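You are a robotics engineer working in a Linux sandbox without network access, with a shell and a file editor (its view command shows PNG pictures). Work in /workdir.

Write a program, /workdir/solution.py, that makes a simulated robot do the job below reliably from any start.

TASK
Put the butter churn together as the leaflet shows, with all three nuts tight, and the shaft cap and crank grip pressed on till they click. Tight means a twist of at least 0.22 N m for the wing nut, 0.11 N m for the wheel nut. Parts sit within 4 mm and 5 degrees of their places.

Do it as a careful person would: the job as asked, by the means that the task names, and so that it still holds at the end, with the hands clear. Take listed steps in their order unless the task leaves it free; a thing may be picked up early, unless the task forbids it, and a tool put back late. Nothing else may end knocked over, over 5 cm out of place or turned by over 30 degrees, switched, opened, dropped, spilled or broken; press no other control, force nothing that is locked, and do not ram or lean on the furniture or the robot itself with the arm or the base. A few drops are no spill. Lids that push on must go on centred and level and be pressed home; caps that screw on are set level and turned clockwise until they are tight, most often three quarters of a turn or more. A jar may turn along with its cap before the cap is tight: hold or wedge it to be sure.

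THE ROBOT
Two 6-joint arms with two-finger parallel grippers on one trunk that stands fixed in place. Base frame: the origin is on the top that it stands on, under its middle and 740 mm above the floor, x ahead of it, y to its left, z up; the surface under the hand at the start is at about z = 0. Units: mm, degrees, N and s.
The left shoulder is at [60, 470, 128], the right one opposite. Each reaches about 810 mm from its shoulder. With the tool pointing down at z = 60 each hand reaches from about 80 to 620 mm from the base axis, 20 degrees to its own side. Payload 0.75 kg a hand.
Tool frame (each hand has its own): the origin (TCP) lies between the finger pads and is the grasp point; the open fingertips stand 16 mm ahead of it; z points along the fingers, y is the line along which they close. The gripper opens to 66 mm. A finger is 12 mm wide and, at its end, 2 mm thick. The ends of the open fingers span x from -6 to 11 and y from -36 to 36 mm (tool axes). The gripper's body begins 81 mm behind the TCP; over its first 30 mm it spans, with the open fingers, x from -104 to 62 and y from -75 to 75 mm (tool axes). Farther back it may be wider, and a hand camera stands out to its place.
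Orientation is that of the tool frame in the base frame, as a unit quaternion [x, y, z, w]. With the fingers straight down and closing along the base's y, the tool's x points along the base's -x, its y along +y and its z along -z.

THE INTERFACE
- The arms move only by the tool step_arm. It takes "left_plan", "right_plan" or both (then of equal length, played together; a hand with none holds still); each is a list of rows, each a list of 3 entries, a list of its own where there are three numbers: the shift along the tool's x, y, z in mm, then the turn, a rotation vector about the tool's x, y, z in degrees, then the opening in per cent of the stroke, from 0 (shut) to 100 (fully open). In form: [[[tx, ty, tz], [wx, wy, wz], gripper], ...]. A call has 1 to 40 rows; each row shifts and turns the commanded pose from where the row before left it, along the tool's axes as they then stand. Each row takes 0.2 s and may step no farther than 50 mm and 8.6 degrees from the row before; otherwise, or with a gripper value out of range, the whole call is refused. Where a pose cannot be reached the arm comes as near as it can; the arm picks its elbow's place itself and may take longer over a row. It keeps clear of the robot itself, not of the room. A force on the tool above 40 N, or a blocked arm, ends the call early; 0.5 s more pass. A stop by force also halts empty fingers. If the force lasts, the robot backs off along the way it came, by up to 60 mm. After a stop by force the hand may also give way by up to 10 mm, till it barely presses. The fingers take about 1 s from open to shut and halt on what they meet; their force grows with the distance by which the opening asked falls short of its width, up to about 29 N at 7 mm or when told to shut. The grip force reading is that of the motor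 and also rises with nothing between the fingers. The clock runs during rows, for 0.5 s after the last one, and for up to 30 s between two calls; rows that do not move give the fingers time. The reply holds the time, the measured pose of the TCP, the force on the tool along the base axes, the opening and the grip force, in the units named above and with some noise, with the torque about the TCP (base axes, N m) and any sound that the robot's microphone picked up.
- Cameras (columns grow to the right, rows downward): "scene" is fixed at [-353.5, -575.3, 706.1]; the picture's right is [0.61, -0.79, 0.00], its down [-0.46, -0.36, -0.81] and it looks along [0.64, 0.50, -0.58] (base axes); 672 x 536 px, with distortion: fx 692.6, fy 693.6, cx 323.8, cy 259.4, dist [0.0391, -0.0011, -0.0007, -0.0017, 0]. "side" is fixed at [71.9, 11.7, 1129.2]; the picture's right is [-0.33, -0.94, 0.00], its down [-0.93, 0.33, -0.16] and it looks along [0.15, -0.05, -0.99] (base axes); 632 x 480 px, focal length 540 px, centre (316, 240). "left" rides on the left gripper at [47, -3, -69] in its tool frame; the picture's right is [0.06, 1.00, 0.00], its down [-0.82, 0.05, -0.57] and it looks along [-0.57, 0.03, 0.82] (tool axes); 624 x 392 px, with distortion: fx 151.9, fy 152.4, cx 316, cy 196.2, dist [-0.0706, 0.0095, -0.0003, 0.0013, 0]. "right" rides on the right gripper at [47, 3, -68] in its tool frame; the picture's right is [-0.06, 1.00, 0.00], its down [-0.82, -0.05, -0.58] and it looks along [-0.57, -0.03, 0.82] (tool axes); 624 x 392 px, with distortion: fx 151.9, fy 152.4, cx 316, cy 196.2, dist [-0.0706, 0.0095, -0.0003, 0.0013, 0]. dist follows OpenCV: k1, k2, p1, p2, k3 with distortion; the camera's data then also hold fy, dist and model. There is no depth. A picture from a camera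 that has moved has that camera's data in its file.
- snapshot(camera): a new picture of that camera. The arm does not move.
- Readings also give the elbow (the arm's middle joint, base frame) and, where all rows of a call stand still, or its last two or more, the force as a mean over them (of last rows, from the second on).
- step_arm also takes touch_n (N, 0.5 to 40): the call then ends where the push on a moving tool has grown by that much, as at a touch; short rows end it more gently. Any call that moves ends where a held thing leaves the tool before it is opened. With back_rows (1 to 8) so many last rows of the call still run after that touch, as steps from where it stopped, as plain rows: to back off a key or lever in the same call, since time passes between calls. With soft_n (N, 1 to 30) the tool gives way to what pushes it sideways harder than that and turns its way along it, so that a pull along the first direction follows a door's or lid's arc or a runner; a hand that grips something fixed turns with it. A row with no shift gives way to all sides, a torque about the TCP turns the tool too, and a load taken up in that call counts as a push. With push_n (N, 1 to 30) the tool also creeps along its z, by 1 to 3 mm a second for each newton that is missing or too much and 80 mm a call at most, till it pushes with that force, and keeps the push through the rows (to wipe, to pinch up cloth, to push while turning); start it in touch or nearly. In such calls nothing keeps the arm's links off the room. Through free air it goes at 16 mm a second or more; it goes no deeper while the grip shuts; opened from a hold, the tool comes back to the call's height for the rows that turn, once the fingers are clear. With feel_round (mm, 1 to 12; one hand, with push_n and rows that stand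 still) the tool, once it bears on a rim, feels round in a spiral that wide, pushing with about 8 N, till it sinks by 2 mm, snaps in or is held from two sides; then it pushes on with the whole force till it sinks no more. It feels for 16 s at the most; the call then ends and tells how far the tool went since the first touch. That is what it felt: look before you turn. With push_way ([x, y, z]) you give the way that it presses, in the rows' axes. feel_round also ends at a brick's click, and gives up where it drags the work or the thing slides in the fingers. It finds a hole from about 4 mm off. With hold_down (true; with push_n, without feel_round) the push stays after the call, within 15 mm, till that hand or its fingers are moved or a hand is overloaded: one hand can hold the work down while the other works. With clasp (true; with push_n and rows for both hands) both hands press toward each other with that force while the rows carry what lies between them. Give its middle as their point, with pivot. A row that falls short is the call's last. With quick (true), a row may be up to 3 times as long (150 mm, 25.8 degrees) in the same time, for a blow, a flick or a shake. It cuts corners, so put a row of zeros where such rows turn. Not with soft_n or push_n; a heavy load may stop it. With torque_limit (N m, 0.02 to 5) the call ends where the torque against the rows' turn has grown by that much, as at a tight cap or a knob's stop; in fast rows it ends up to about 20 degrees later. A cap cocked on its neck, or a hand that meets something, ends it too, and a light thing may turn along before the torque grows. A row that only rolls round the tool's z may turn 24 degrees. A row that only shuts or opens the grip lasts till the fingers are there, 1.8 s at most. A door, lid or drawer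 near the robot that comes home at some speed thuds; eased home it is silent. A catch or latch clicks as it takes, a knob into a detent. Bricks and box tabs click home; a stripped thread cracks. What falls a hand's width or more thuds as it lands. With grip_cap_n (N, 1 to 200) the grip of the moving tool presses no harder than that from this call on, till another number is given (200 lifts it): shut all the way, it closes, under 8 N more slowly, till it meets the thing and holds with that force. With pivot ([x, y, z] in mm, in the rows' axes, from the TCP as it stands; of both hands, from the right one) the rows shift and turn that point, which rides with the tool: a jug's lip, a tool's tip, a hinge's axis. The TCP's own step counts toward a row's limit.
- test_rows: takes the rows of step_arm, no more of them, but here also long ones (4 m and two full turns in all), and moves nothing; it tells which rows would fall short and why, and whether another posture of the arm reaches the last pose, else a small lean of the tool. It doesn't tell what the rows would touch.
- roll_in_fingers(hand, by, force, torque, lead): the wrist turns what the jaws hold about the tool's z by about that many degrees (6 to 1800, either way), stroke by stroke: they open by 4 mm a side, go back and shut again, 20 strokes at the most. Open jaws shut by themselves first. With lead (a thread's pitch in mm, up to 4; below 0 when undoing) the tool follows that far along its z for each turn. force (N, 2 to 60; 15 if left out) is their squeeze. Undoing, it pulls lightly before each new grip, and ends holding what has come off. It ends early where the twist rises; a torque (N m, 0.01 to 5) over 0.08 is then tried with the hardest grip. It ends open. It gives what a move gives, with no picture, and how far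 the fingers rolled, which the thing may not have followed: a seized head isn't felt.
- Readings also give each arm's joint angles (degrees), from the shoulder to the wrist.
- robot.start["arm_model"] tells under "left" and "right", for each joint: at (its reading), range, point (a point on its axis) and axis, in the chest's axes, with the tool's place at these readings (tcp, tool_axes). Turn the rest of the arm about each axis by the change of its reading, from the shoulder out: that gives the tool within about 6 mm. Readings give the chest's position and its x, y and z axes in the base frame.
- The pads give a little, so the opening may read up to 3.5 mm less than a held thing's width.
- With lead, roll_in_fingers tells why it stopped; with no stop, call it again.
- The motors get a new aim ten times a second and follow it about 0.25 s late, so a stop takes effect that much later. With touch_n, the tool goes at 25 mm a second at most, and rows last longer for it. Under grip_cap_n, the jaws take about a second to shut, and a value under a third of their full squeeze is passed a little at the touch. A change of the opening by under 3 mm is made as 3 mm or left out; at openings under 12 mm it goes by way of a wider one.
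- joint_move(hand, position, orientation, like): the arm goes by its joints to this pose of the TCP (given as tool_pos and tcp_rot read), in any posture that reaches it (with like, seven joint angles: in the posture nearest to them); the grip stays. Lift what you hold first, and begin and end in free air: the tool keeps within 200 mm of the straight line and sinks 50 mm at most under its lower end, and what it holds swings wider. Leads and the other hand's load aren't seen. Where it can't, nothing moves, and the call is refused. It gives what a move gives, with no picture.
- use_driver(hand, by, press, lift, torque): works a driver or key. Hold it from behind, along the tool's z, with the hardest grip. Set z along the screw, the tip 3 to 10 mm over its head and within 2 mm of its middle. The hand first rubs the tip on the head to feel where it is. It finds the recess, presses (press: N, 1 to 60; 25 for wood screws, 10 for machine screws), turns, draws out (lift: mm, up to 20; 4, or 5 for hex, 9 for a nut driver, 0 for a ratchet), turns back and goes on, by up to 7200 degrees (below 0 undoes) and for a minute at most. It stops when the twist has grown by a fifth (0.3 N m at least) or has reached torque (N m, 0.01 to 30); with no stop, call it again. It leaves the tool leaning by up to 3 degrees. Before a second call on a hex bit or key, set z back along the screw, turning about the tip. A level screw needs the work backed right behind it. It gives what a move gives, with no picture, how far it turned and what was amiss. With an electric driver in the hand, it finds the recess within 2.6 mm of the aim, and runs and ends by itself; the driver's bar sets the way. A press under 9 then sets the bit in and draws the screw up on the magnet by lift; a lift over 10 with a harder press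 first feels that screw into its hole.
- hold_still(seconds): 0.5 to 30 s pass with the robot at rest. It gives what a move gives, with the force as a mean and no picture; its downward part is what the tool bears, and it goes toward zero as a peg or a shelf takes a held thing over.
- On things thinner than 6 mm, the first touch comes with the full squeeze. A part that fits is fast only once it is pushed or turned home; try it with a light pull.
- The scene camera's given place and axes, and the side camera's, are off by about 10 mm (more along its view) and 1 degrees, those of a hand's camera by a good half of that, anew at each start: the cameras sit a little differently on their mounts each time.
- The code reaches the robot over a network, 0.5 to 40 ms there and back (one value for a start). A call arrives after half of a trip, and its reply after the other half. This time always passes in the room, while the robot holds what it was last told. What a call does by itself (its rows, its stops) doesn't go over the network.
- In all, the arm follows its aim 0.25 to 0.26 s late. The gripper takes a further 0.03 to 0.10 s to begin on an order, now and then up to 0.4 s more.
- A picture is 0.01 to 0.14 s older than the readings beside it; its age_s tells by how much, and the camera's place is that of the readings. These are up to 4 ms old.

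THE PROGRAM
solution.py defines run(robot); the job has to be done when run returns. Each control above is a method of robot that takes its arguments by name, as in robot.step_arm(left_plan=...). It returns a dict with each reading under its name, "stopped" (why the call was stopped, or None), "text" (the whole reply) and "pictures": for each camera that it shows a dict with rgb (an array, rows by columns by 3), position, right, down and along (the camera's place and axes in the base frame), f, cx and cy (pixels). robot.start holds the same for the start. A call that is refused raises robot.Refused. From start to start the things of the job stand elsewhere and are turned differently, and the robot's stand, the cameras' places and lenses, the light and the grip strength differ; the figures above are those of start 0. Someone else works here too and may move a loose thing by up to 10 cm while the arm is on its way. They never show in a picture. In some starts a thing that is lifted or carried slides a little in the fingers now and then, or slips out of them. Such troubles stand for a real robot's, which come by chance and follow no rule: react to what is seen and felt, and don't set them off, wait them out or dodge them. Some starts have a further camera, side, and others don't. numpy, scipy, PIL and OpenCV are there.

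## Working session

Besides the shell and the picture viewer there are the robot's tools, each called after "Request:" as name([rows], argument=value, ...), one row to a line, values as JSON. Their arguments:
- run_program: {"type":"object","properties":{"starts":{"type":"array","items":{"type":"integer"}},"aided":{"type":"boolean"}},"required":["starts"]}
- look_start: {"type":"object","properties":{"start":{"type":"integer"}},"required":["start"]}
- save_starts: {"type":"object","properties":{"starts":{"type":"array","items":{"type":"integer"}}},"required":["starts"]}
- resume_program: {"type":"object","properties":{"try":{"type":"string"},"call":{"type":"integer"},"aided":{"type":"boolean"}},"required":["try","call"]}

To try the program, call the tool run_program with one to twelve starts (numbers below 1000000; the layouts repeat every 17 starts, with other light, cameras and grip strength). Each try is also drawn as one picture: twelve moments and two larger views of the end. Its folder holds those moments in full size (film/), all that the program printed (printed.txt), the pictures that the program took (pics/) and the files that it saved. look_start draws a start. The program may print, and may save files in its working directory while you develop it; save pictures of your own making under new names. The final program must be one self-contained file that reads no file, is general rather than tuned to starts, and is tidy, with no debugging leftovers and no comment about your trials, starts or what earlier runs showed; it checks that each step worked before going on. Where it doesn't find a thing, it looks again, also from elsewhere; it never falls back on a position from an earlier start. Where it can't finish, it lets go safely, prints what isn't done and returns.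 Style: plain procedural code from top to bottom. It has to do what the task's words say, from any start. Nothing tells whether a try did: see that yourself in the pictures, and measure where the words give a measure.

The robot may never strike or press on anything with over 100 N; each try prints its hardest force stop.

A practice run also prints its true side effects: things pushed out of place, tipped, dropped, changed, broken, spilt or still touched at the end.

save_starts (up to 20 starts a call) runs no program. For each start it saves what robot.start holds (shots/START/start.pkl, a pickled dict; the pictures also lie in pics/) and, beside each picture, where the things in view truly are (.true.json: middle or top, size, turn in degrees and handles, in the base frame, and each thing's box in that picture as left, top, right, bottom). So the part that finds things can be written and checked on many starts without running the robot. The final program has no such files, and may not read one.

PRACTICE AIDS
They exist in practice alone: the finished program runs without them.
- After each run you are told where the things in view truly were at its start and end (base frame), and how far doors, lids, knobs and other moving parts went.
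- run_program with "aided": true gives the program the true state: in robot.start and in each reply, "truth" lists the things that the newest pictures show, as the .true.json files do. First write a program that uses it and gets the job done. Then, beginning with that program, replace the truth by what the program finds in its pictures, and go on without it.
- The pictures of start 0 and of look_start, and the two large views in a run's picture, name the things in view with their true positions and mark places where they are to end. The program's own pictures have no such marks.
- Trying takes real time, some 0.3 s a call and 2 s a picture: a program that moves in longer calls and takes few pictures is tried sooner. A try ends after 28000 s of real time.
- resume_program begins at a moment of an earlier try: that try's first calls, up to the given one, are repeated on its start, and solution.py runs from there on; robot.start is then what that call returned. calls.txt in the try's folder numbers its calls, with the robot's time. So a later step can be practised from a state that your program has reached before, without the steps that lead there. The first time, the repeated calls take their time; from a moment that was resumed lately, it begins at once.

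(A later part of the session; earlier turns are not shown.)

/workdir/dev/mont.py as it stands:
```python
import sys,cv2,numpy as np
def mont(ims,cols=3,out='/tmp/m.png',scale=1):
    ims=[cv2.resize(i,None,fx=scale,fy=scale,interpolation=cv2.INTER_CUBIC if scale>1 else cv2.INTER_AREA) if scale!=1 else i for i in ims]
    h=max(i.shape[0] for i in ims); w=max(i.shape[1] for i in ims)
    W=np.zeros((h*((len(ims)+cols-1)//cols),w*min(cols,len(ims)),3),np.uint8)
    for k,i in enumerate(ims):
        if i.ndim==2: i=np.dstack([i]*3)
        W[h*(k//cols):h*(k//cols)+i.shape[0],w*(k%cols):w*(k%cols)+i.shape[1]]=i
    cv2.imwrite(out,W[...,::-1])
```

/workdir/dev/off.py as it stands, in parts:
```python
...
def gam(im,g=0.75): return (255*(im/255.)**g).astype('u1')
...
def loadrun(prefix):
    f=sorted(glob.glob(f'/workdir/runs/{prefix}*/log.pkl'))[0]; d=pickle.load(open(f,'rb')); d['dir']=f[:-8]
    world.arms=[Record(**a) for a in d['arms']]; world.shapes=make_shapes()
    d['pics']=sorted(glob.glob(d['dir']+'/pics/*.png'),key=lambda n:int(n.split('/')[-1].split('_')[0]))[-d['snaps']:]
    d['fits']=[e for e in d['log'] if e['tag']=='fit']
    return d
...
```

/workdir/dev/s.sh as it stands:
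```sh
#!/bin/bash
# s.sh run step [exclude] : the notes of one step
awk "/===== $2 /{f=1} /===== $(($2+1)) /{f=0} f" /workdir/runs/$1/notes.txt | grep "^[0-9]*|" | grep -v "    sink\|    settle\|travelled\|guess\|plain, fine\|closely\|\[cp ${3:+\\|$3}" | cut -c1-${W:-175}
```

View /tmp/m.png

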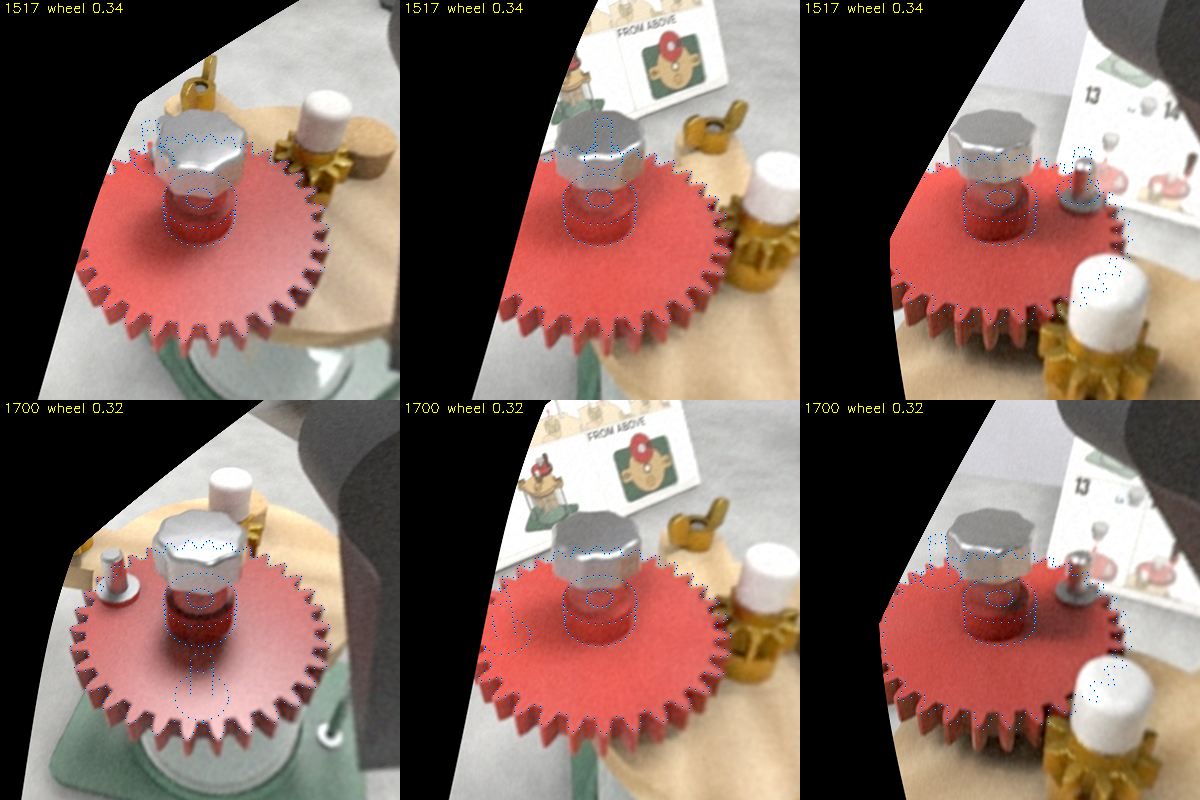

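```bash
cd /workdir; for s in 79 81; do echo "#### $s"; W=190 dev/s.sh 048_start$s 7 "near, far\|in place\|hold \|hover\|examine\|shut\|at grasp\|set down\|rests\| shaft \| churn" | head -32; done;  for s in 85 70; do echo "#### $s"; W=190 dev/s.sh 048_start$s 7 "near, far\|in place\|hold \|hover\|examine\|shut\|at grasp\|set down\|rests\| shaft \| churn\|twist" | head -12; done
```

```text
#### 79
456|116 ===== 7 the lid clock 755 cpu 66
461|118 shift lid right 30 0 [ 401.27 -261.29    0.  ] -> [ 80. 200.   0.] [0. 0. 1.]
520|131 gauge [-0.12 -0.17  0.  ] miss [ 0.36  0.18 -1.07] <rel(1,2) z175.0 y-51.0 t1>
522|131 entered [ 0.19 -0.26 -6.18] [ 6.2 -7.8  0.8]
534|132 gauge [-0.12 -0.16  0.  ] miss [-0.21 -0.02 -0.6  -0.22  0.01 -0.46 -0.19  0.03 -0.74] <rel(-0,1) z153.0 y-52.0 t0>
537|132 entered [ 0.31  1.59 -5.35] [ 2.1 -1.9  8.2]
540|132   twist 1 14.02 [-0.5  0.8 11.5]
541|132   twist 1 13.82 [-1.   0.8 11.9]
542|132   twist 1 13.71 [-0.2  1.4 10.9]
543|132   twist -1 13.71 [-0.4 -0.2 13.1]
544|132   twist -1 13.79 [ 0.7 -1.4 12.3]
545|132   twist -1 13.8 [-4.4  7.   8.2]
546|132   twist -1 13.7 [-4.6  5.8  7.5]
547|132   twist -1 13.6 [-5.3  6.5  7.9]
548|132   twist -1 13.6 [-2.4  3.5 10.3]
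549|132   twist 1 13.5 [-0.6  1.3 12.3]
550|132   twist 1 13.41 [-0.4  1.9 10. ]
554|132   twist 1 0.98 [-0.2  1.2 14.9]
555|132 down [ 0.39 -0.07  3.48] [-1.3  2.5  5.9]
565|135 seated? lid home [1.34 0.07 1.45] 0.32 high [ 0.42 -0.73  4.52] 0.59 tilt 3.2 <rel(-2,3) z122.0 y-48.0 t4>
565|135 TROUBLE the lid does not sit in its place
578|141 seated? lid home [ 0.24 -0.37  1.93] 0.40 high [ 0.13 -1.04  4.04] 0.60 tilt 3.2 <rel(-2,3) z122.0 y-48.0 t4>
578|141 TROUBLE the lid does not sit in its place
609|150 TROUBLE the lid has to be put on anew
611|151 put back lid [ 80. 220.   0.]
660|163 gauge [0.15 0.57 0.  ] miss [-0.12 -0.26  1.04] <rel(2,1) z181.0 y-48.0 t0>
663|163 entered [ 0.08 -0.17 -6.86] [ 5.4 -6.8  0.1]
675|164 gauge [-0.11  0.67  0.  ] miss [ 0.17  0.01 -0.85  0.33  0.18 -0.75 -0.05 -0.17 -0.95] <rel(1,4) z157.0 y-48.0 t0>
677|164 entered [-0.4   0.8  -5.65] [ 1.3 -0.8  0.3]
683|164   twist 1 2.03 [ 3.1 -1.4 12.8]
684|164   twist 1 1.94 [ 3.5 -2.7 13.4]
685|164   twist 1 1.84 [ 2.9 -0.9 14.6]
#### 81
371|98 ===== 7 the lid clock 654 cpu 60
404|105 gauge [0.16 0.18 0.  ] miss [ 1.04  0.46 -0.15] <rel(-2,2) z176.0 y-108.0 t1>
406|105 entered [ 1.44 -0.16 -6.61] [ 3.9 15.5  1.6]
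416|106 gauge [ 0.42 -0.29  0.  ] miss [ 0.05 -0.07 -0.4   0.35 -0.14 -0.24 -0.23  0.05 -0.56] <rel(-3,1) z152.0 y-108.0 t1>
420|106   twist 1 3.4 [0.7 9.9 2.1]
421|106   twist 1 3.31 [0.7 9.9 4.2]
422|106   twist 1 3.37 [ 1.9 11.   4.2]
423|106   twist -1 3.05 [-0.4  0.3 -1.2]
424|106   twist -1 2.76 [-1.  -7.2 -3.8]
425|106   twist -1 4.95 [ -0.8 -11.6  -5. ]
426|106   twist -1 4.44 [ -2.3 -12.5  -5. ]
427|106   twist -1 4.25 [ -2.7 -12.2  -4.2]
428|106   twist -1 4.63 [ -1.6 -12.6  -5. ]
429|106   twist 1 5.28 [0.7 1.5 0.4]
430|106   twist 1 2.93 [1.9 8.7 0.8]
431|106   twist 1 2.89 [ 2.  11.3  4.3]
431|106 entered [ 4.62 -1.27 -0.11] [ 2.  11.3  4.3]
442|107 gauge [ 0.12 -0.16  0.  ] miss [0.8  0.53 2.68 0.58 0.54 2.36 0.93 0.42 3.  ] <rel(-3,3) z151.0 y-109.0 t1>
447|107   twist 1 2.98 [0.5 9.5 6.3]
448|107   twist 1 2.84 [ 2.  11.1  5.6]
449|107   twist 1 2.78 [ 2.  11.2  3.8]
450|107   twist -1 2.79 [0.7 6.2 1.6]
451|107   twist -1 2.97 [ 0.1 -3.  -1.5]
452|107   twist -1 2.65 [ -1.8 -11.5  -4. ]
453|107   twist -1 2.5 [ -2.8 -11.   -4.6]
454|107   twist -1 2.57 [ -1.9 -12.2  -5.6]
455|107   twist -1 2.4 [ -1.7 -11.9  -4.4]
456|107   twist 1 2.41 [-0.8 -0.8  1.6]
457|107   twist 1 2.45 [0.1 5.  4.7]
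458|107   twist 1 2.41 [0.5 6.8 5.3]
458|107 entered [ 5.6  -3.6  -0.59] [0.5 6.8 5.3]
469|108 gauge [-0.04 -0.08  0.  ] miss [-0.1   0.49 -0.14  0.18  0.41 -0.09 -0.37  0.59 -0.19] <rel(-3,1) z149.0 y-112.0 t2>
#### 85
514|142 ===== 7 the lid clock 883 cpu 73
544|149 gauge [-0.2  0.2  0. ] miss [ 0.37 -0.33  1.3 ] <rel(2,6) z181.0 y-74.0 t0>
547|149 entered [ 0.56 -0.36 -5.3 ] [ 6.  15.1  1.8]
559|150 gauge [-0.01  0.11  0.  ] miss [ 1.21 -0.76 -3.24  1.1  -0.72 -2.9   1.32 -0.64 -3.58] <rel(1,6) z153.0 y-74.0 t0>
573|150 entered [ 1.57 -1.57  0.98] [ 1.8  4.1 -0.9]
579|151 gauge [ 0.01 -0.08  0.  ] miss [ 0.08 -0.04  0.45  0.13  0.01  0.6  -0.04 -0.05  0.3 ] <rel(2,7) z157.0 y-75.0 t0>
595|151 entered [ 4.62  0.64 -5.02] [ 6.4 13.5  7.3]
609|151 down [ 2.9  -0.19 17.04] [-0.5 -1.4 -1.4]
620|154 seated? lid home [ 2.08 -0.34 -0.19] 0.17 high [ 3.56  2.27 14.98] 0.44 tilt 7.7 <rel(-3,9) z126.0 y-81.0 t8>
620|154 TROUBLE the lid does not sit in its place
659|164 gauge [ 0.45 -0.14  0.  ] miss [-0.86 -0.69  0.08] <rel(5,-0) z178.0 y-68.0 t1>
674|164 entered [-1.47  0.61  0.27] [-0.8  0.9  2. ]
#### 70
554|178 ===== 7 the lid clock 1112 cpu 68
584|185 gauge [-0.28 -0.25  0.  ] miss [-0.4  -0.47  0.28] <rel(0,1) z182.0 y-167.0 t1>
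588|185 entered [-0.55 -0.95 -5.35] [ 2.3  8.4 -0.1]
600|186 gauge [-0.35  0.01  0.  ] miss [ 0.25  0.47 -0.62  0.28  0.28 -0.65  0.2   0.65 -0.6 ] <rel(1,2) z157.0 y-167.0 t0>
605|186 entered [ 1.91 -0.55 -5.32] [ 2.2  3.3 11.1]
619|186 down [ 2.9  -0.26 16.33] [-1.5 -4.2  3.9]
629|189 seated? lid home [0.65 0.01 0.49] 0.19 high [ 0.05  0.76 15.61] 0.63 tilt 6.2 <rel(-3,2) z129.0 y-168.0 t6>
629|189 TROUBLE the lid does not sit in its place
641|195 seated? lid home [0.23 1.48 0.32] 0.16 high [-0.27  0.14 16.57] 0.58 tilt 6.6 <rel(-3,2) z129.0 y-168.0 t6>
641|195 TROUBLE the lid does not sit in its place
667|204 TROUBLE the lid has to be put on anew
669|205 put back lid [ 420. -420.    0.]
```

```bash
cd /workdir; W=170 dev/s.sh 048_start81 16 "near, far\|in place\|hover\|examine\|shut\|set down\|rests\| shaft \| churn\|off \|afresh\|stroke\|   0\.\| down " | head -50
```

```text
1371|258 ===== 16 the wheel nut clock 2412 cpu 125
1386|262 at grasp [ 0.55 -0.43 -0.2 ] 0.48
1388|263 hold wheel nut [-0.22  1.39  0.02] [-0.04  0.01  0.17] 0.43
1419|270 at grasp [ 0.26 -0.57  0.55] 0.55
1431|273 gauge [-0.69  0.08  0.  ] miss [-0.27 -0.26 -1.06] <rel(1,50) z194.0 y-19.0 t0>
1437|273 entered [-0.9  -0.33 -4.35] [ 5.5 -6.8  6.6]
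1441|273 pull test 8.8 [-2.9  6.8 -4.2]
1448|274 hold wheel nut [ 2.74 -0.62  1.11] [-0.03  2.33  0.56] 0.61
1453|274 gauge [-0.13  0.54  0.  ] miss [ 0.17 -0.34 -1.83] <rel(5,50) z192.0 y-22.0 t4>
1461|274 entered [-0.37 -0.03 -4.79] [ 6.  -8.9  7.3]
1465|274 pull test 9.8 [-5.1  7.7 -4.3]
1471|275 gauge [-0.16  0.63  0.  ] miss [ 0.13  0.35 -0.66] <rel(4,48) z194.0 y-22.0 t3>
1479|275 entered [-0.27  0.22 -4.79] [ 4.8 -6.9  7. ]
1483|275 pull test 9.5 [-4.5  7.7 -4.5]
1484|275 TROUBLE the wheel nut does not catch its thread
1486|276 hold wheel nut [ 0.43  0.44 -0.22] [0.04 1.62 1.57] 0.7
1507|281 pin 0 [0.05 0.13 0.48]
1507|281 wheel -103.58 0.49 <rel(1,51) z151.0 y-104.0 t0>
1526|285 at grasp [ 0.4  -1.03  0.53] 0.56
1528|286 hold wheel nut [ 1.1  -0.05  0.14] [0.15 0.01 0.2 ] 0.6
1536|288 hold wheel nut [ 0.13 -0.67  0.52] [0.06 1.81 0.47] 0.56
1540|288 gauge [-0.45  0.38  0.  ] miss [-0.14 -0.35 -0.31] <rel(2,50) z192.0 y-20.0 t0>
1548|288 entered [-0.89 -0.08 -4.78] [ 5.1 -7.9  8.1]
1552|288 pull test 4.9 [-3.   5.3 -4. ]
1566|289 entered [-1.21  0.58 -4.99] [ 4.9 -9.6  7.8]
1570|289 pull test 7.2 [-2.9  4.9 -3.8]
1583|290 gauge [-0.34  0.06  0.  ] miss [-2.29  0.53 -0.34] <rel(2,49) z193.0 y-21.0 t2>
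1591|290 entered [-1.94 -0.67 -4.8 ] [ 4.6 -7.7  8.5]
1595|290 pull test 7.92 [-3.7  7.9 -4.4]
1596|290 TROUBLE the wheel nut does not catch its thread
1598|291 hold wheel nut [2.53 0.41 0.19] [0.13 2.81 0.7 ] 0.74
1618|296 pin 0 [0.06 0.18 0.48]
1618|296 wheel -103.75 0.50 <rel(2,50) z151.0 y-104.0 t0>
1632|300 at grasp [ 0.3  -0.79  1.04] 0.55
1634|301 hold wheel nut [ 0.87 -0.43  0.13] [ 0.14  0.01 -0.36] 0.53
1645|303 gauge [-0.97  0.54  0.  ] miss [-1.19  0.48 -1.91] <rel(3,48) z189.0 y-63.0 t1>
1653|303 entered [-2.43  0.87 -4.91] [ 5.  -7.6  6.8]
1657|303 pull test 7.5 [-2.7  6.1 -3.6]
1667|304 gauge [-0.95  0.39  0.  ] miss [-0.39  0.28 -1.46] <rel(4,47) z193.0 y-63.0 t2>
1675|304 entered [-1.59 -0.41 -4.93] [ 4.  -6.7  7.4]
1679|304 pull test 7.8 [-2.9  6.2 -5. ]
1696|305 entered [-0.79  0.51 -4.61] [ 6.4 -8.8  7.4]
1700|305 pull test 10.31 [-3.3  6.1 -5.2]
1701|305 TROUBLE the wheel nut does not catch its thread
1707|307 hold wheel nut [ 0.17  0.62 -0.  ] [ 0.26 -0.17  0.27] 0.59
1729|311 pin 0 [0.07 0.13 0.47]
1729|311 wheel -103.82 0.50 <rel(2,50) z151.0 y-104.0 t0>
1744|315 at grasp [ 0.04 -0.51 -0.41] 0.55
1746|316 hold wheel nut [ 0.94 -0.02  0.13] [ 0.15  0.01 -0.58] 0.57
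1748|317 hold wheel nut [-0.28 -0.53  0.57] [0.14 1.77 0.47] 0.42
```

```bash
cd /workdir; cat > dev/t73.py <<'E'
exec(open('/workdir/dev/off.py').read())
ims=[]
for run,snap in (('048_start81',106),('048_start79',132),('048_start70',186),('048_start85',150)):
    d=loadrun(run); ims.append(gam(cv2.imread(d['pics'][snap-1])[...,::-1]))
mont(ims,2)
E
python3 dev/t73.py; for r in runs/04[678]_start*; do n=$(W=60 dev/s.sh $(basename $r) 7 | grep -c "gauge"); t=$(W=60 dev/s.sh $(basename $r) 7 | grep -c "twist"); echo -n "$(basename $r | sed 's/_start/:/') g$n t$t; "; done
```

```text
046:44 g4 t31; 046:45 g2 t0; 046:47 g2 t0; 046:48 g2 t0; 046:49 g2 t0; 046:51 g4 t20; 046:52 g3 t25; 046:53 g0 t0; 046:54 g2 t0; 046:56 g2 t3; 046:57 g2 t0; 046:58 g2 t0; 047:59 g2 t0; 047:60 g7 t60; 047:61 g2 t0; 047:62 g2 t2; 047:63 g2 t0; 047:64 g4 t36; 047:65 g2 t0; 047:66 g0 t0; 047:67 g2 t0; 047:68 g0 t0; 047:69 g0 t0; 047:72 g2 t0; 048:70 g4 t12; 048:71 g2 t0; 048:73 g2 t0; 048:74 g4 t36; 048:75 g2 t6; 048:76 g2 t0; 048:77 g2 t0; 048:78 g2 t0; 048:79 g4 t19; 048:80 g3 t24; 048:81 g7 t59; 048:85 g6 t48; 
```

View /tmp/m.png

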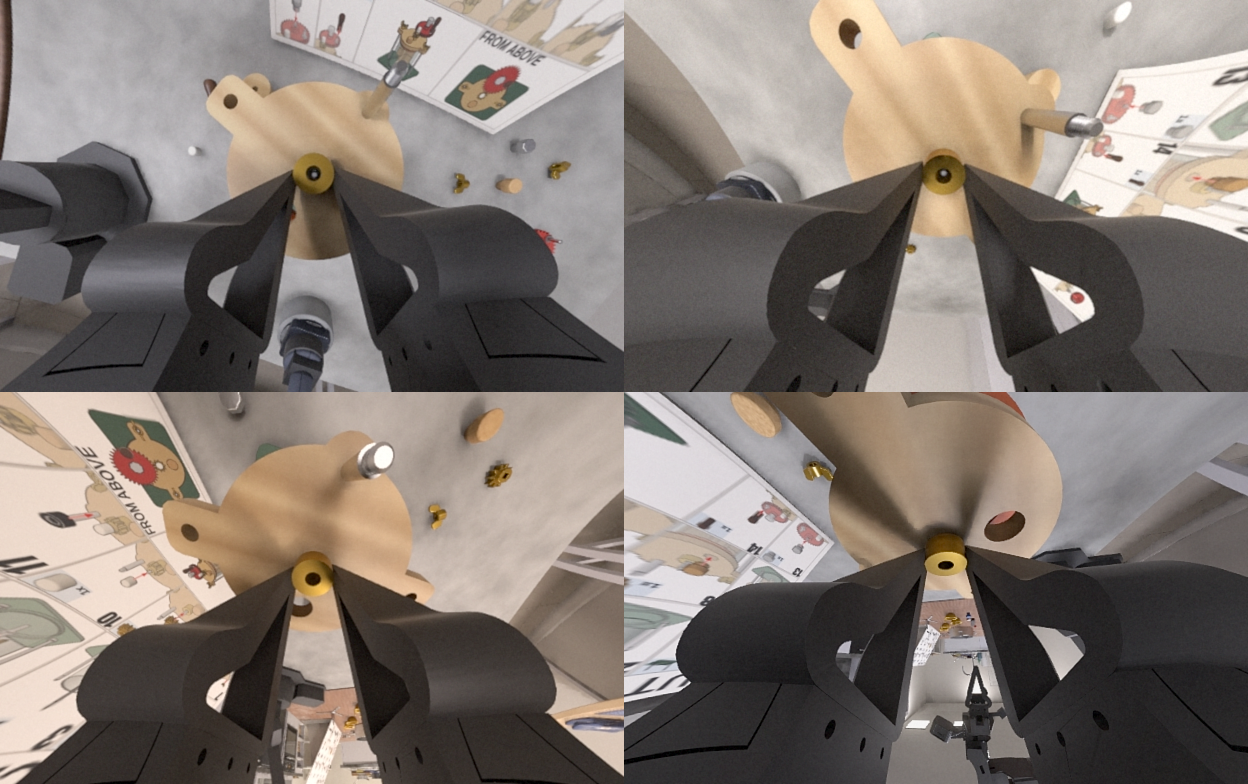

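```bash
cd /workdir; python3 - <<'E'
import glob,re
for step in (16,):
  for f in sorted(glob.glob('runs/04[678]_start*/notes.txt')):
    L=open(f).read().split('===== %d '%step)
    if len(L)<2: continue
    t=L[1].split('=====')[0].split('\n'); out=[]
    for l in t:
        if ' gauge ' in l: g=re.findall(r'<rel\((.*?)\) z\S+ y\S+ t(\d+)',l); 
        if ' entered ' in l: e=l.split('entered')[1]
        if 'pull test' in l: out.append('   %s %s pull%s'%(g,re.sub(r'\s+',' ',e),l.split('pull test')[1].split('[')[0]))
    if len(out)>4: out=out[:2]+['   ...%d'%len(out)]+out[-2:]
    print(f[5:16],'\n           '.join(out))
E
```

```text
046_start44 
046_start45 
046_start48 
046_start49 
046_start51 
046_start54 
046_start56 
046_start57 
046_start58 
047_start59    [('2,50', '0')]  [-2.2 -0.84 -4.65] [ 5.6 -6.2 8.2] pull 8.41 
              [('1,50', '0')]  [-0.35 -0.86 -5.2 ] [ 4.7 -7. 7.1] pull 9.51 
              [('2,51', '0')]  [-0.43 0.66 -5.19] [ 5.6 -6.3 7. ] pull 9.31 
              [('2,51', '0')]  [-1.54 -0.49 -4.68] [ 4.2 -6.7 7.7] pull 7.8 
047_start60    [('-1,49', '0')]  [-0.61 -0.05 -4.57] [ 4.6 -2.7 5.9] pull 9.98 
              [('2,50', '0')]  [-2.63 -0.95 -3.95] [ 4.9 -6.3 8.4] pull 0.26 
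047_start61    [('2,50', '0')]  [ 0.05 0.77 -5.62] [ 9.2 -10.3 3.9] pull 0.2 
047_start62    [('1,50', '1')]  [-1.26 0.32 -5.77] [ 6.4 -6.6 2.5] pull 0.18 
047_start63    [('-1,-53', '0')]  [ 3.61 1.24 -3.52] [ 8.5 -14.7 5.5] pull 0.91 
047_start64    [('-1,48', '0')]  [ 1.61 -0.24 -5.9 ] [ 7.6 -9.7 1.4] pull 0.1 
047_start65    [('2,-51', '4')]  [-0.9 0.08 -5.39] [ 5.9 -6.3 4.9] pull 0.1 
047_start67    [('1,52', '0')]  [-0.02 0.69 -6.04] [6.6 9. 2.6] pull 0.25 
048_start71    [('-1,-50', '0')]  [ 0.61 0.9 -5.58] [ 6.9 -5.6 1.9] pull 0.19 
048_start73    [('-0,51', '1')]  [ 1.04 0.68 -5.5 ] [ 6.5 -7.4 2.1] pull 0.16 
048_start74    [('3,50', '1')]  [-0.92 0.39 -4.7 ] [ 5.8 -5.9 8.2] pull 0.37 
048_start75    [('-3,-52', '1')]  [-0.66 -1.07 -5.08] [ 5.6 -6.8 7.8] pull 0.39 
048_start76    [('0,51', '1')]  [ 0.71 0.68 -5.34] [ 6.7 -8.8 2.8] pull 0.11 
048_start77    [('2,51', '0')]  [-2.2 -1.74 -3.68] [ 4.3 -4.5 10.3] pull 0.07 
048_start79    [('-1,52', '0')]  [-2.18 0.3 -3.96] [ 5.3 -4.1 8.7] pull 0.09 
048_start80    [('-2,-50', '0')]  [-0.85 0.59 -5.75] [ 6.6 -5.7 2.3] pull 0.35 
048_start81    [('1,50', '0')]  [-0.9 -0.33 -4.35] [ 5.5 -6.8 6.6] pull 8.8 
              [('5,50', '4')]  [-0.37 -0.03 -4.79] [ 6. -8.9 7.3] pull 9.8 
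              ...10
              [('2,49', '2')]  [-0.79 0.51 -4.61] [ 6.4 -8.8 7.4] pull 10.31 
              [('3,49', '2')]  [-1.15 0.28 -5.08] [ 3. -4.8 7.2] pull 0.0 
048_start85    [('-1,51', '0')]  [ 0.15 -0.06 -4.64] [ 6.3 -5.9 7.8] pull 0.3 
```

```bash
cd /workdir; for r in runs/04[678]_start*; do W=200 dev/s.sh $(basename $r) 7 | grep " down \[\|seated? lid" | grep -v "set down" | tail -2 | sed 's/^[0-9|]* //; s/ high.*</ </; s/seated? lid//' | cut -c1-75 | tr '\n' ' '; echo; done | grep down | sed 's/  */ /g'
```

```text
down [ 0.45 -1.13 1.82] [-2.8 -7. -3.5] home [ 0.5 -0.49 0.13] 0.65 <rel(1,4) z125.0 y-81.0 t0> 
down [ 0.56 -0.31 -0.9 ] [ 1.8 -1.3 -2.8] home [-0.8 0.46 -0.03] 0.64 <rel(-0,3) z125.0 y-49.0 t0> 
down [1.53 0.65 1.33] [1.2 6.2 0.6] home [ 1.14 -0.91 0.2 ] 0.66 <rel(0,5) z125.0 y-108.0 t0> 
down [-0.31 -0.58 0. ] [-0.2 1.2 -1.9] home [ 0.06 -1.18 0.53] 0.65 <rel(-1,-3) z125.0 y-62.0 t0> 
down [ 0.96 2.86 -0.12] [-2.4 -4. 1.3] home [ 0.23 0.71 -0.25] 0.67 <rel(-1,3) z125.0 y-166.0 t0> 
down [-0.89 -0.52 0.18] [-0.7 3.1 5.5] home [-0.11 -0.07 0.34] 0.66 <rel(-1,4) z125.0 y-68.0 t0> 
down [0.81 0.01 1.98] [-1.7 4. -4.8] home [0.05 0.54 0.31] 0.63 <rel(0,3) z125.0 y-84.0 t0> 
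down [ 0.74 -0.42 0.34] [-1.7 3.2 3.1] home [-0.32 -0.36 0.82] 0.57 <rel(-1,-3) z125.0 y-42.0 t0> 
down [ 0.3 -1.23 -0.27] [-1.3 5.3 3.1] home [ 0.16 -0.88 0.64] 0.64 <rel(1,3) z125.0 y-70.0 t0> 
down [ 0.06 1.31 -0.71] [-3.3 -5.5 4.2] home [1.33 0.86 0.2 ] 0.66 <rel(-0,4) z125.0 y-94.0 t0> 
down [-0.1 -1.09 -0.82] [ 0.4 -0.5 -1.5] home [-0.02 0.18 0.65] 0.67 <rel(1,-3) z125.0 y-72.0 t0> 
down [1.88 0.45 0.01] [-1.3 -1.5 -3.1] home [ 0.75 -0.46 0.71] 0.61 <rel(0,4) z125.0 y-72.0 t0> 
down [ 0.19 0.33 -0.66] [-1.1 -0.2 -2.8] home [-0.46 0.31 -0.18] 0.65 <rel(-0,3) z125.0 y-73.0 t0> 
down [0.08 1.26 0.42] [-2. 0.5 4.3] home [1.19 0.45 0.56] 0.66 <rel(-0,5) z125.0 y-82.0 t0> 
down [ 0.53 -0.65 -0.37] [0. 1. 7.] home [-0.95 0.96 0.82] 0.61 <rel(-0,3) z125.0 y-48.0 t0> 
down [-0.42 -0.63 -0. ] [-1.9 3.9 4.1] home [-0.8 -1.02 0.9 ] 0.65 <rel(-0,-2) z125.0 y-62.0 t0> 
down [-1.15 -0.73 -1.63] [ 0.2 -0.3 -2.6] home [ 0.73 0.32 -0.31] 0.72 <rel(-1,4) z125.0 y-108.0 t0> 
down [ 0.44 -0.67 0.11] [ 0.3 1.9 -3.1] home [-0.97 0.51 0.13] 0.66 <rel(1,-3) z125.0 y-64.0 t0> 
down [ 0.1 -0.44 -0.41] [-2.8 -3.6 3.3] home [ 0.04 -0.25 -0.17] 0.65 <rel(-0,4) z125.0 y-110.0 t0> 
down [0.83 0.79 0.07] [-1.2 -1.9 -5.3] home [ 0.06 -0.86 0.41] 0.57 <rel(1,4) z125.0 y-79.0 t0> 
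down [ 0.91 0.36 -0.46] [ 0.6 2.6 10.5] home [0.92 0.82 0.29] 0.61 <rel(-1,2) z125.0 y-167.0 t0> 
down [-0.03 0.64 -0.16] [-0.7 0.8 -1.6] home [ 1.44 0.34 -0.02] 0.57 <rel(-1,-4) z125.0 y-42.0 t0> 
down [ 0.33 -2.23 -0.14] [-1.5 4.9 3.5] home [ 0.75 -0.21 0.52] 0.58 <rel(1,4) z125.0 y-73.0 t0> 
down [ 0.9 -2.71 8.89] [-1.1 2.3 1.3] home [ 0.45 -0.71 0.19] 0.62 <rel(1,3) z125.0 y-95.0 t0> 
down [-0.17 -1.1 -0.58] [-2.4 3. 6.7] home [ 0.03 -0.79 -0.26] 0.58 <rel(0,-3) z125.0 y-73.0 t0> 
down [ 2.18 -0.43 0.5 ] [ 1.6 3.9 -2.2] home [-0.43 -0.61 0.41] 0.69 <rel(-0,3) z125.0 y-72.0 t0> 
down [ 0.61 0.18 -0.76] [ 0.2 2.1 -2.9] home [ 0.26 -0.83 0.5 ] 0.64 <rel(-0,3) z125.0 y-75.0 t0> 
down [ 1.04 1.34 -0.56] [-2. -6. 0.] home [ 0.82 -0.5 0.63] 0.69 <rel(1,4) z125.0 y-81.0 t0> 
down [0.43 0.24 0.44] [-1.6 2.6 2.3] home [0.43 0.47 0.82] 0.59 <rel(1,4) z125.0 y-47.0 t0> 
down [ 0.57 -0.2 7.8 ] [-1.3 3.6 3.3] home [ 1.02 -0.55 0.56] 0.67 <rel(-1,-4) z125.0 y-62.0 t0> 
down [ 0.34 -0.52 -0.75] [ 0. -0.2 7.4] home [ 0.16 -0.8 -0.42] 0.71 <rel(1,4) z125.0 y-108.0 t0> 
down [1.53 0.77 1.97] [-1.3 5.2 -2.9] home [0.18 0.01 0.09] 0.65 <rel(0,3) z125.0 y-67.0 t0> 
```

```bash
cd /workdir; grep -h -A1 " felt " runs/04*/notes.txt | grep -v "^--" | cut -c1-330 | head -40; python3 - <<'E'
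import glob,re
for step in (8,9):
  for f in sorted(glob.glob('runs/04[78]_start*/notes.txt')):
    L=open(f).read().split('===== %d '%step)
    if len(L)<2: continue
    t=L[1].split('=====')[0].split('\n'); out=[]
    for l in t:
        if ' entered ' in l: e=re.findall(r'-?\d+\.\d*',l.split('entered')[1])
        if 'pull test' in l: out.append('(%s %sN p%s)'%(e[2],e[5],l.split('pull test')[1].split('[')[0].strip()))
    print(''.join(out),end=' | ')
E
```

```text
186|64 felt None
186|64 after feeling [ 1.45 -3.28 -5.5 ] [-1.7  3.8  4.8]
237|77 felt stopped in row 3 (left hand): it sank and bears again, or is held from two sides; the commanded pose is now the measured one
237|77 after feeling [ 0.68 -2.82 -6.54] [ 1.1 -1.8  3.3]
862|210 felt stopped in row 3 (right hand): it sank and bears again, or is held from two sides; the commanded pose is now the measured one
862|210 entered [-1.62  0.26 -5.53] [2.7 4.2 3.1]
1543|320 felt None
1543|320 entered [ 1.77 -1.86 -3.07] [ 6.7 -7.8 12.3]
579|158 felt stopped in row 3 (left hand): it sank and bears again, or is held from two sides; the commanded pose is now the measured one
579|158 entered [-1.76 -0.37 -4.96] [ 0.9 -1.2 -0.5]
1432|309 felt None
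1432|309 entered [ 3.61  1.24 -3.52] [  8.5 -14.7   5.5]
316|96 felt None
316|96 entered [ 1.14 -6.27 -4.07] [ 0.1  2.7 12.1]
341|99 felt None
341|99 entered [ 1.19 -6.22 -4.58] [-1.1  0.8 10.3]
369|102 felt None
369|102 entered [-1.34 -7.21 -6.14] [-5.1  3.8  7.9]
395|106 felt None
395|106 entered [ -1.59 -10.53   4.45] [-1.4 -3.1 10.7]
1213|246 felt None
1213|246 entered [-0.45 -1.7  -0.93] [-1.9  1.8  8.5]
1240|248 felt None
1240|248 entered [-0.62  1.39 -0.98] [-4.7  6.5  4.6]
1265|250 felt None
1265|250 entered [ 1.01 -2.73 -1.33] [-0.9 -0.1 11.8]
1326|264 felt None
1326|264 entered [ 1.28 -2.06 -0.41] [ 0.3 -2.3 12.2]
1354|266 felt stopped in row 3 (left hand): it sank and bears again, or is held from two sides; the commanded pose is now the measured one
1354|266 entered [-4.83  5.73 -7.45] [ 0.6 -2.3  3.4]
779|183 felt None
779|183 entered [ 0.23 -0.21 -3.14] [-2.2  1.4  3.9]
(-4.7 5.1N p0.21) | (-4.17 7.5N p0.07) | (-4.66 7.9N p0.31) | (-4.6 4.9N p0.68) | (-4.39 6.6N p0.43) | (-4.71 5.7N p0.92) | (-4.4 6.4N p0.71) | (-3.91 13.9N p0.18) | (-4.99 9.9N p0.89) | (-4.92 15.1N p0.11) | (-4.01 6.8N p0.97) | (-4.09 5.7N p0.57) | (-4.52 6.9N p0.13) | (-4.67 4.8N p0.58) | (-4.78 8.8N p0.19) | (-4.52 6.6N p0.37) |  | (-3.14 3.9N p9.61)(-3.01 7.1N p1.19) | (-4.65 6.3N p0.91) | (-4.98 7.2N p0.35) | (-4.55 7.3N p1.14) | (-5.91 14.3N p0.5) | (-5.02 16.8N p0.32) | (-4.77 15.1N p0.31) | (-4.48 15.7N p0.59) | (-4.52 15.9N p0.22) | (-4.92 14.1N p0.42) | (-4.99 16.7N p0.21) | (-3.3 8.3N p1.86) | (-4.34 17.1N p0.11) | (-5.24 7.3N p0.42) | (-3.69 16.8N p0.56) | (-3.87 15.4N p0.33) | (-5.11 15.3N p0.5) | (-4.74 15.3N p0.18) | (-4.67 15.8N p0.19) | (-4.54 15.2N p-0.0) | (-4.92 16.1N p0.49) | (-5.11 15.4N p0.18) | (-5.29 14.7N p0.61) | (-4.9 15.2N p0.2) | 
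```

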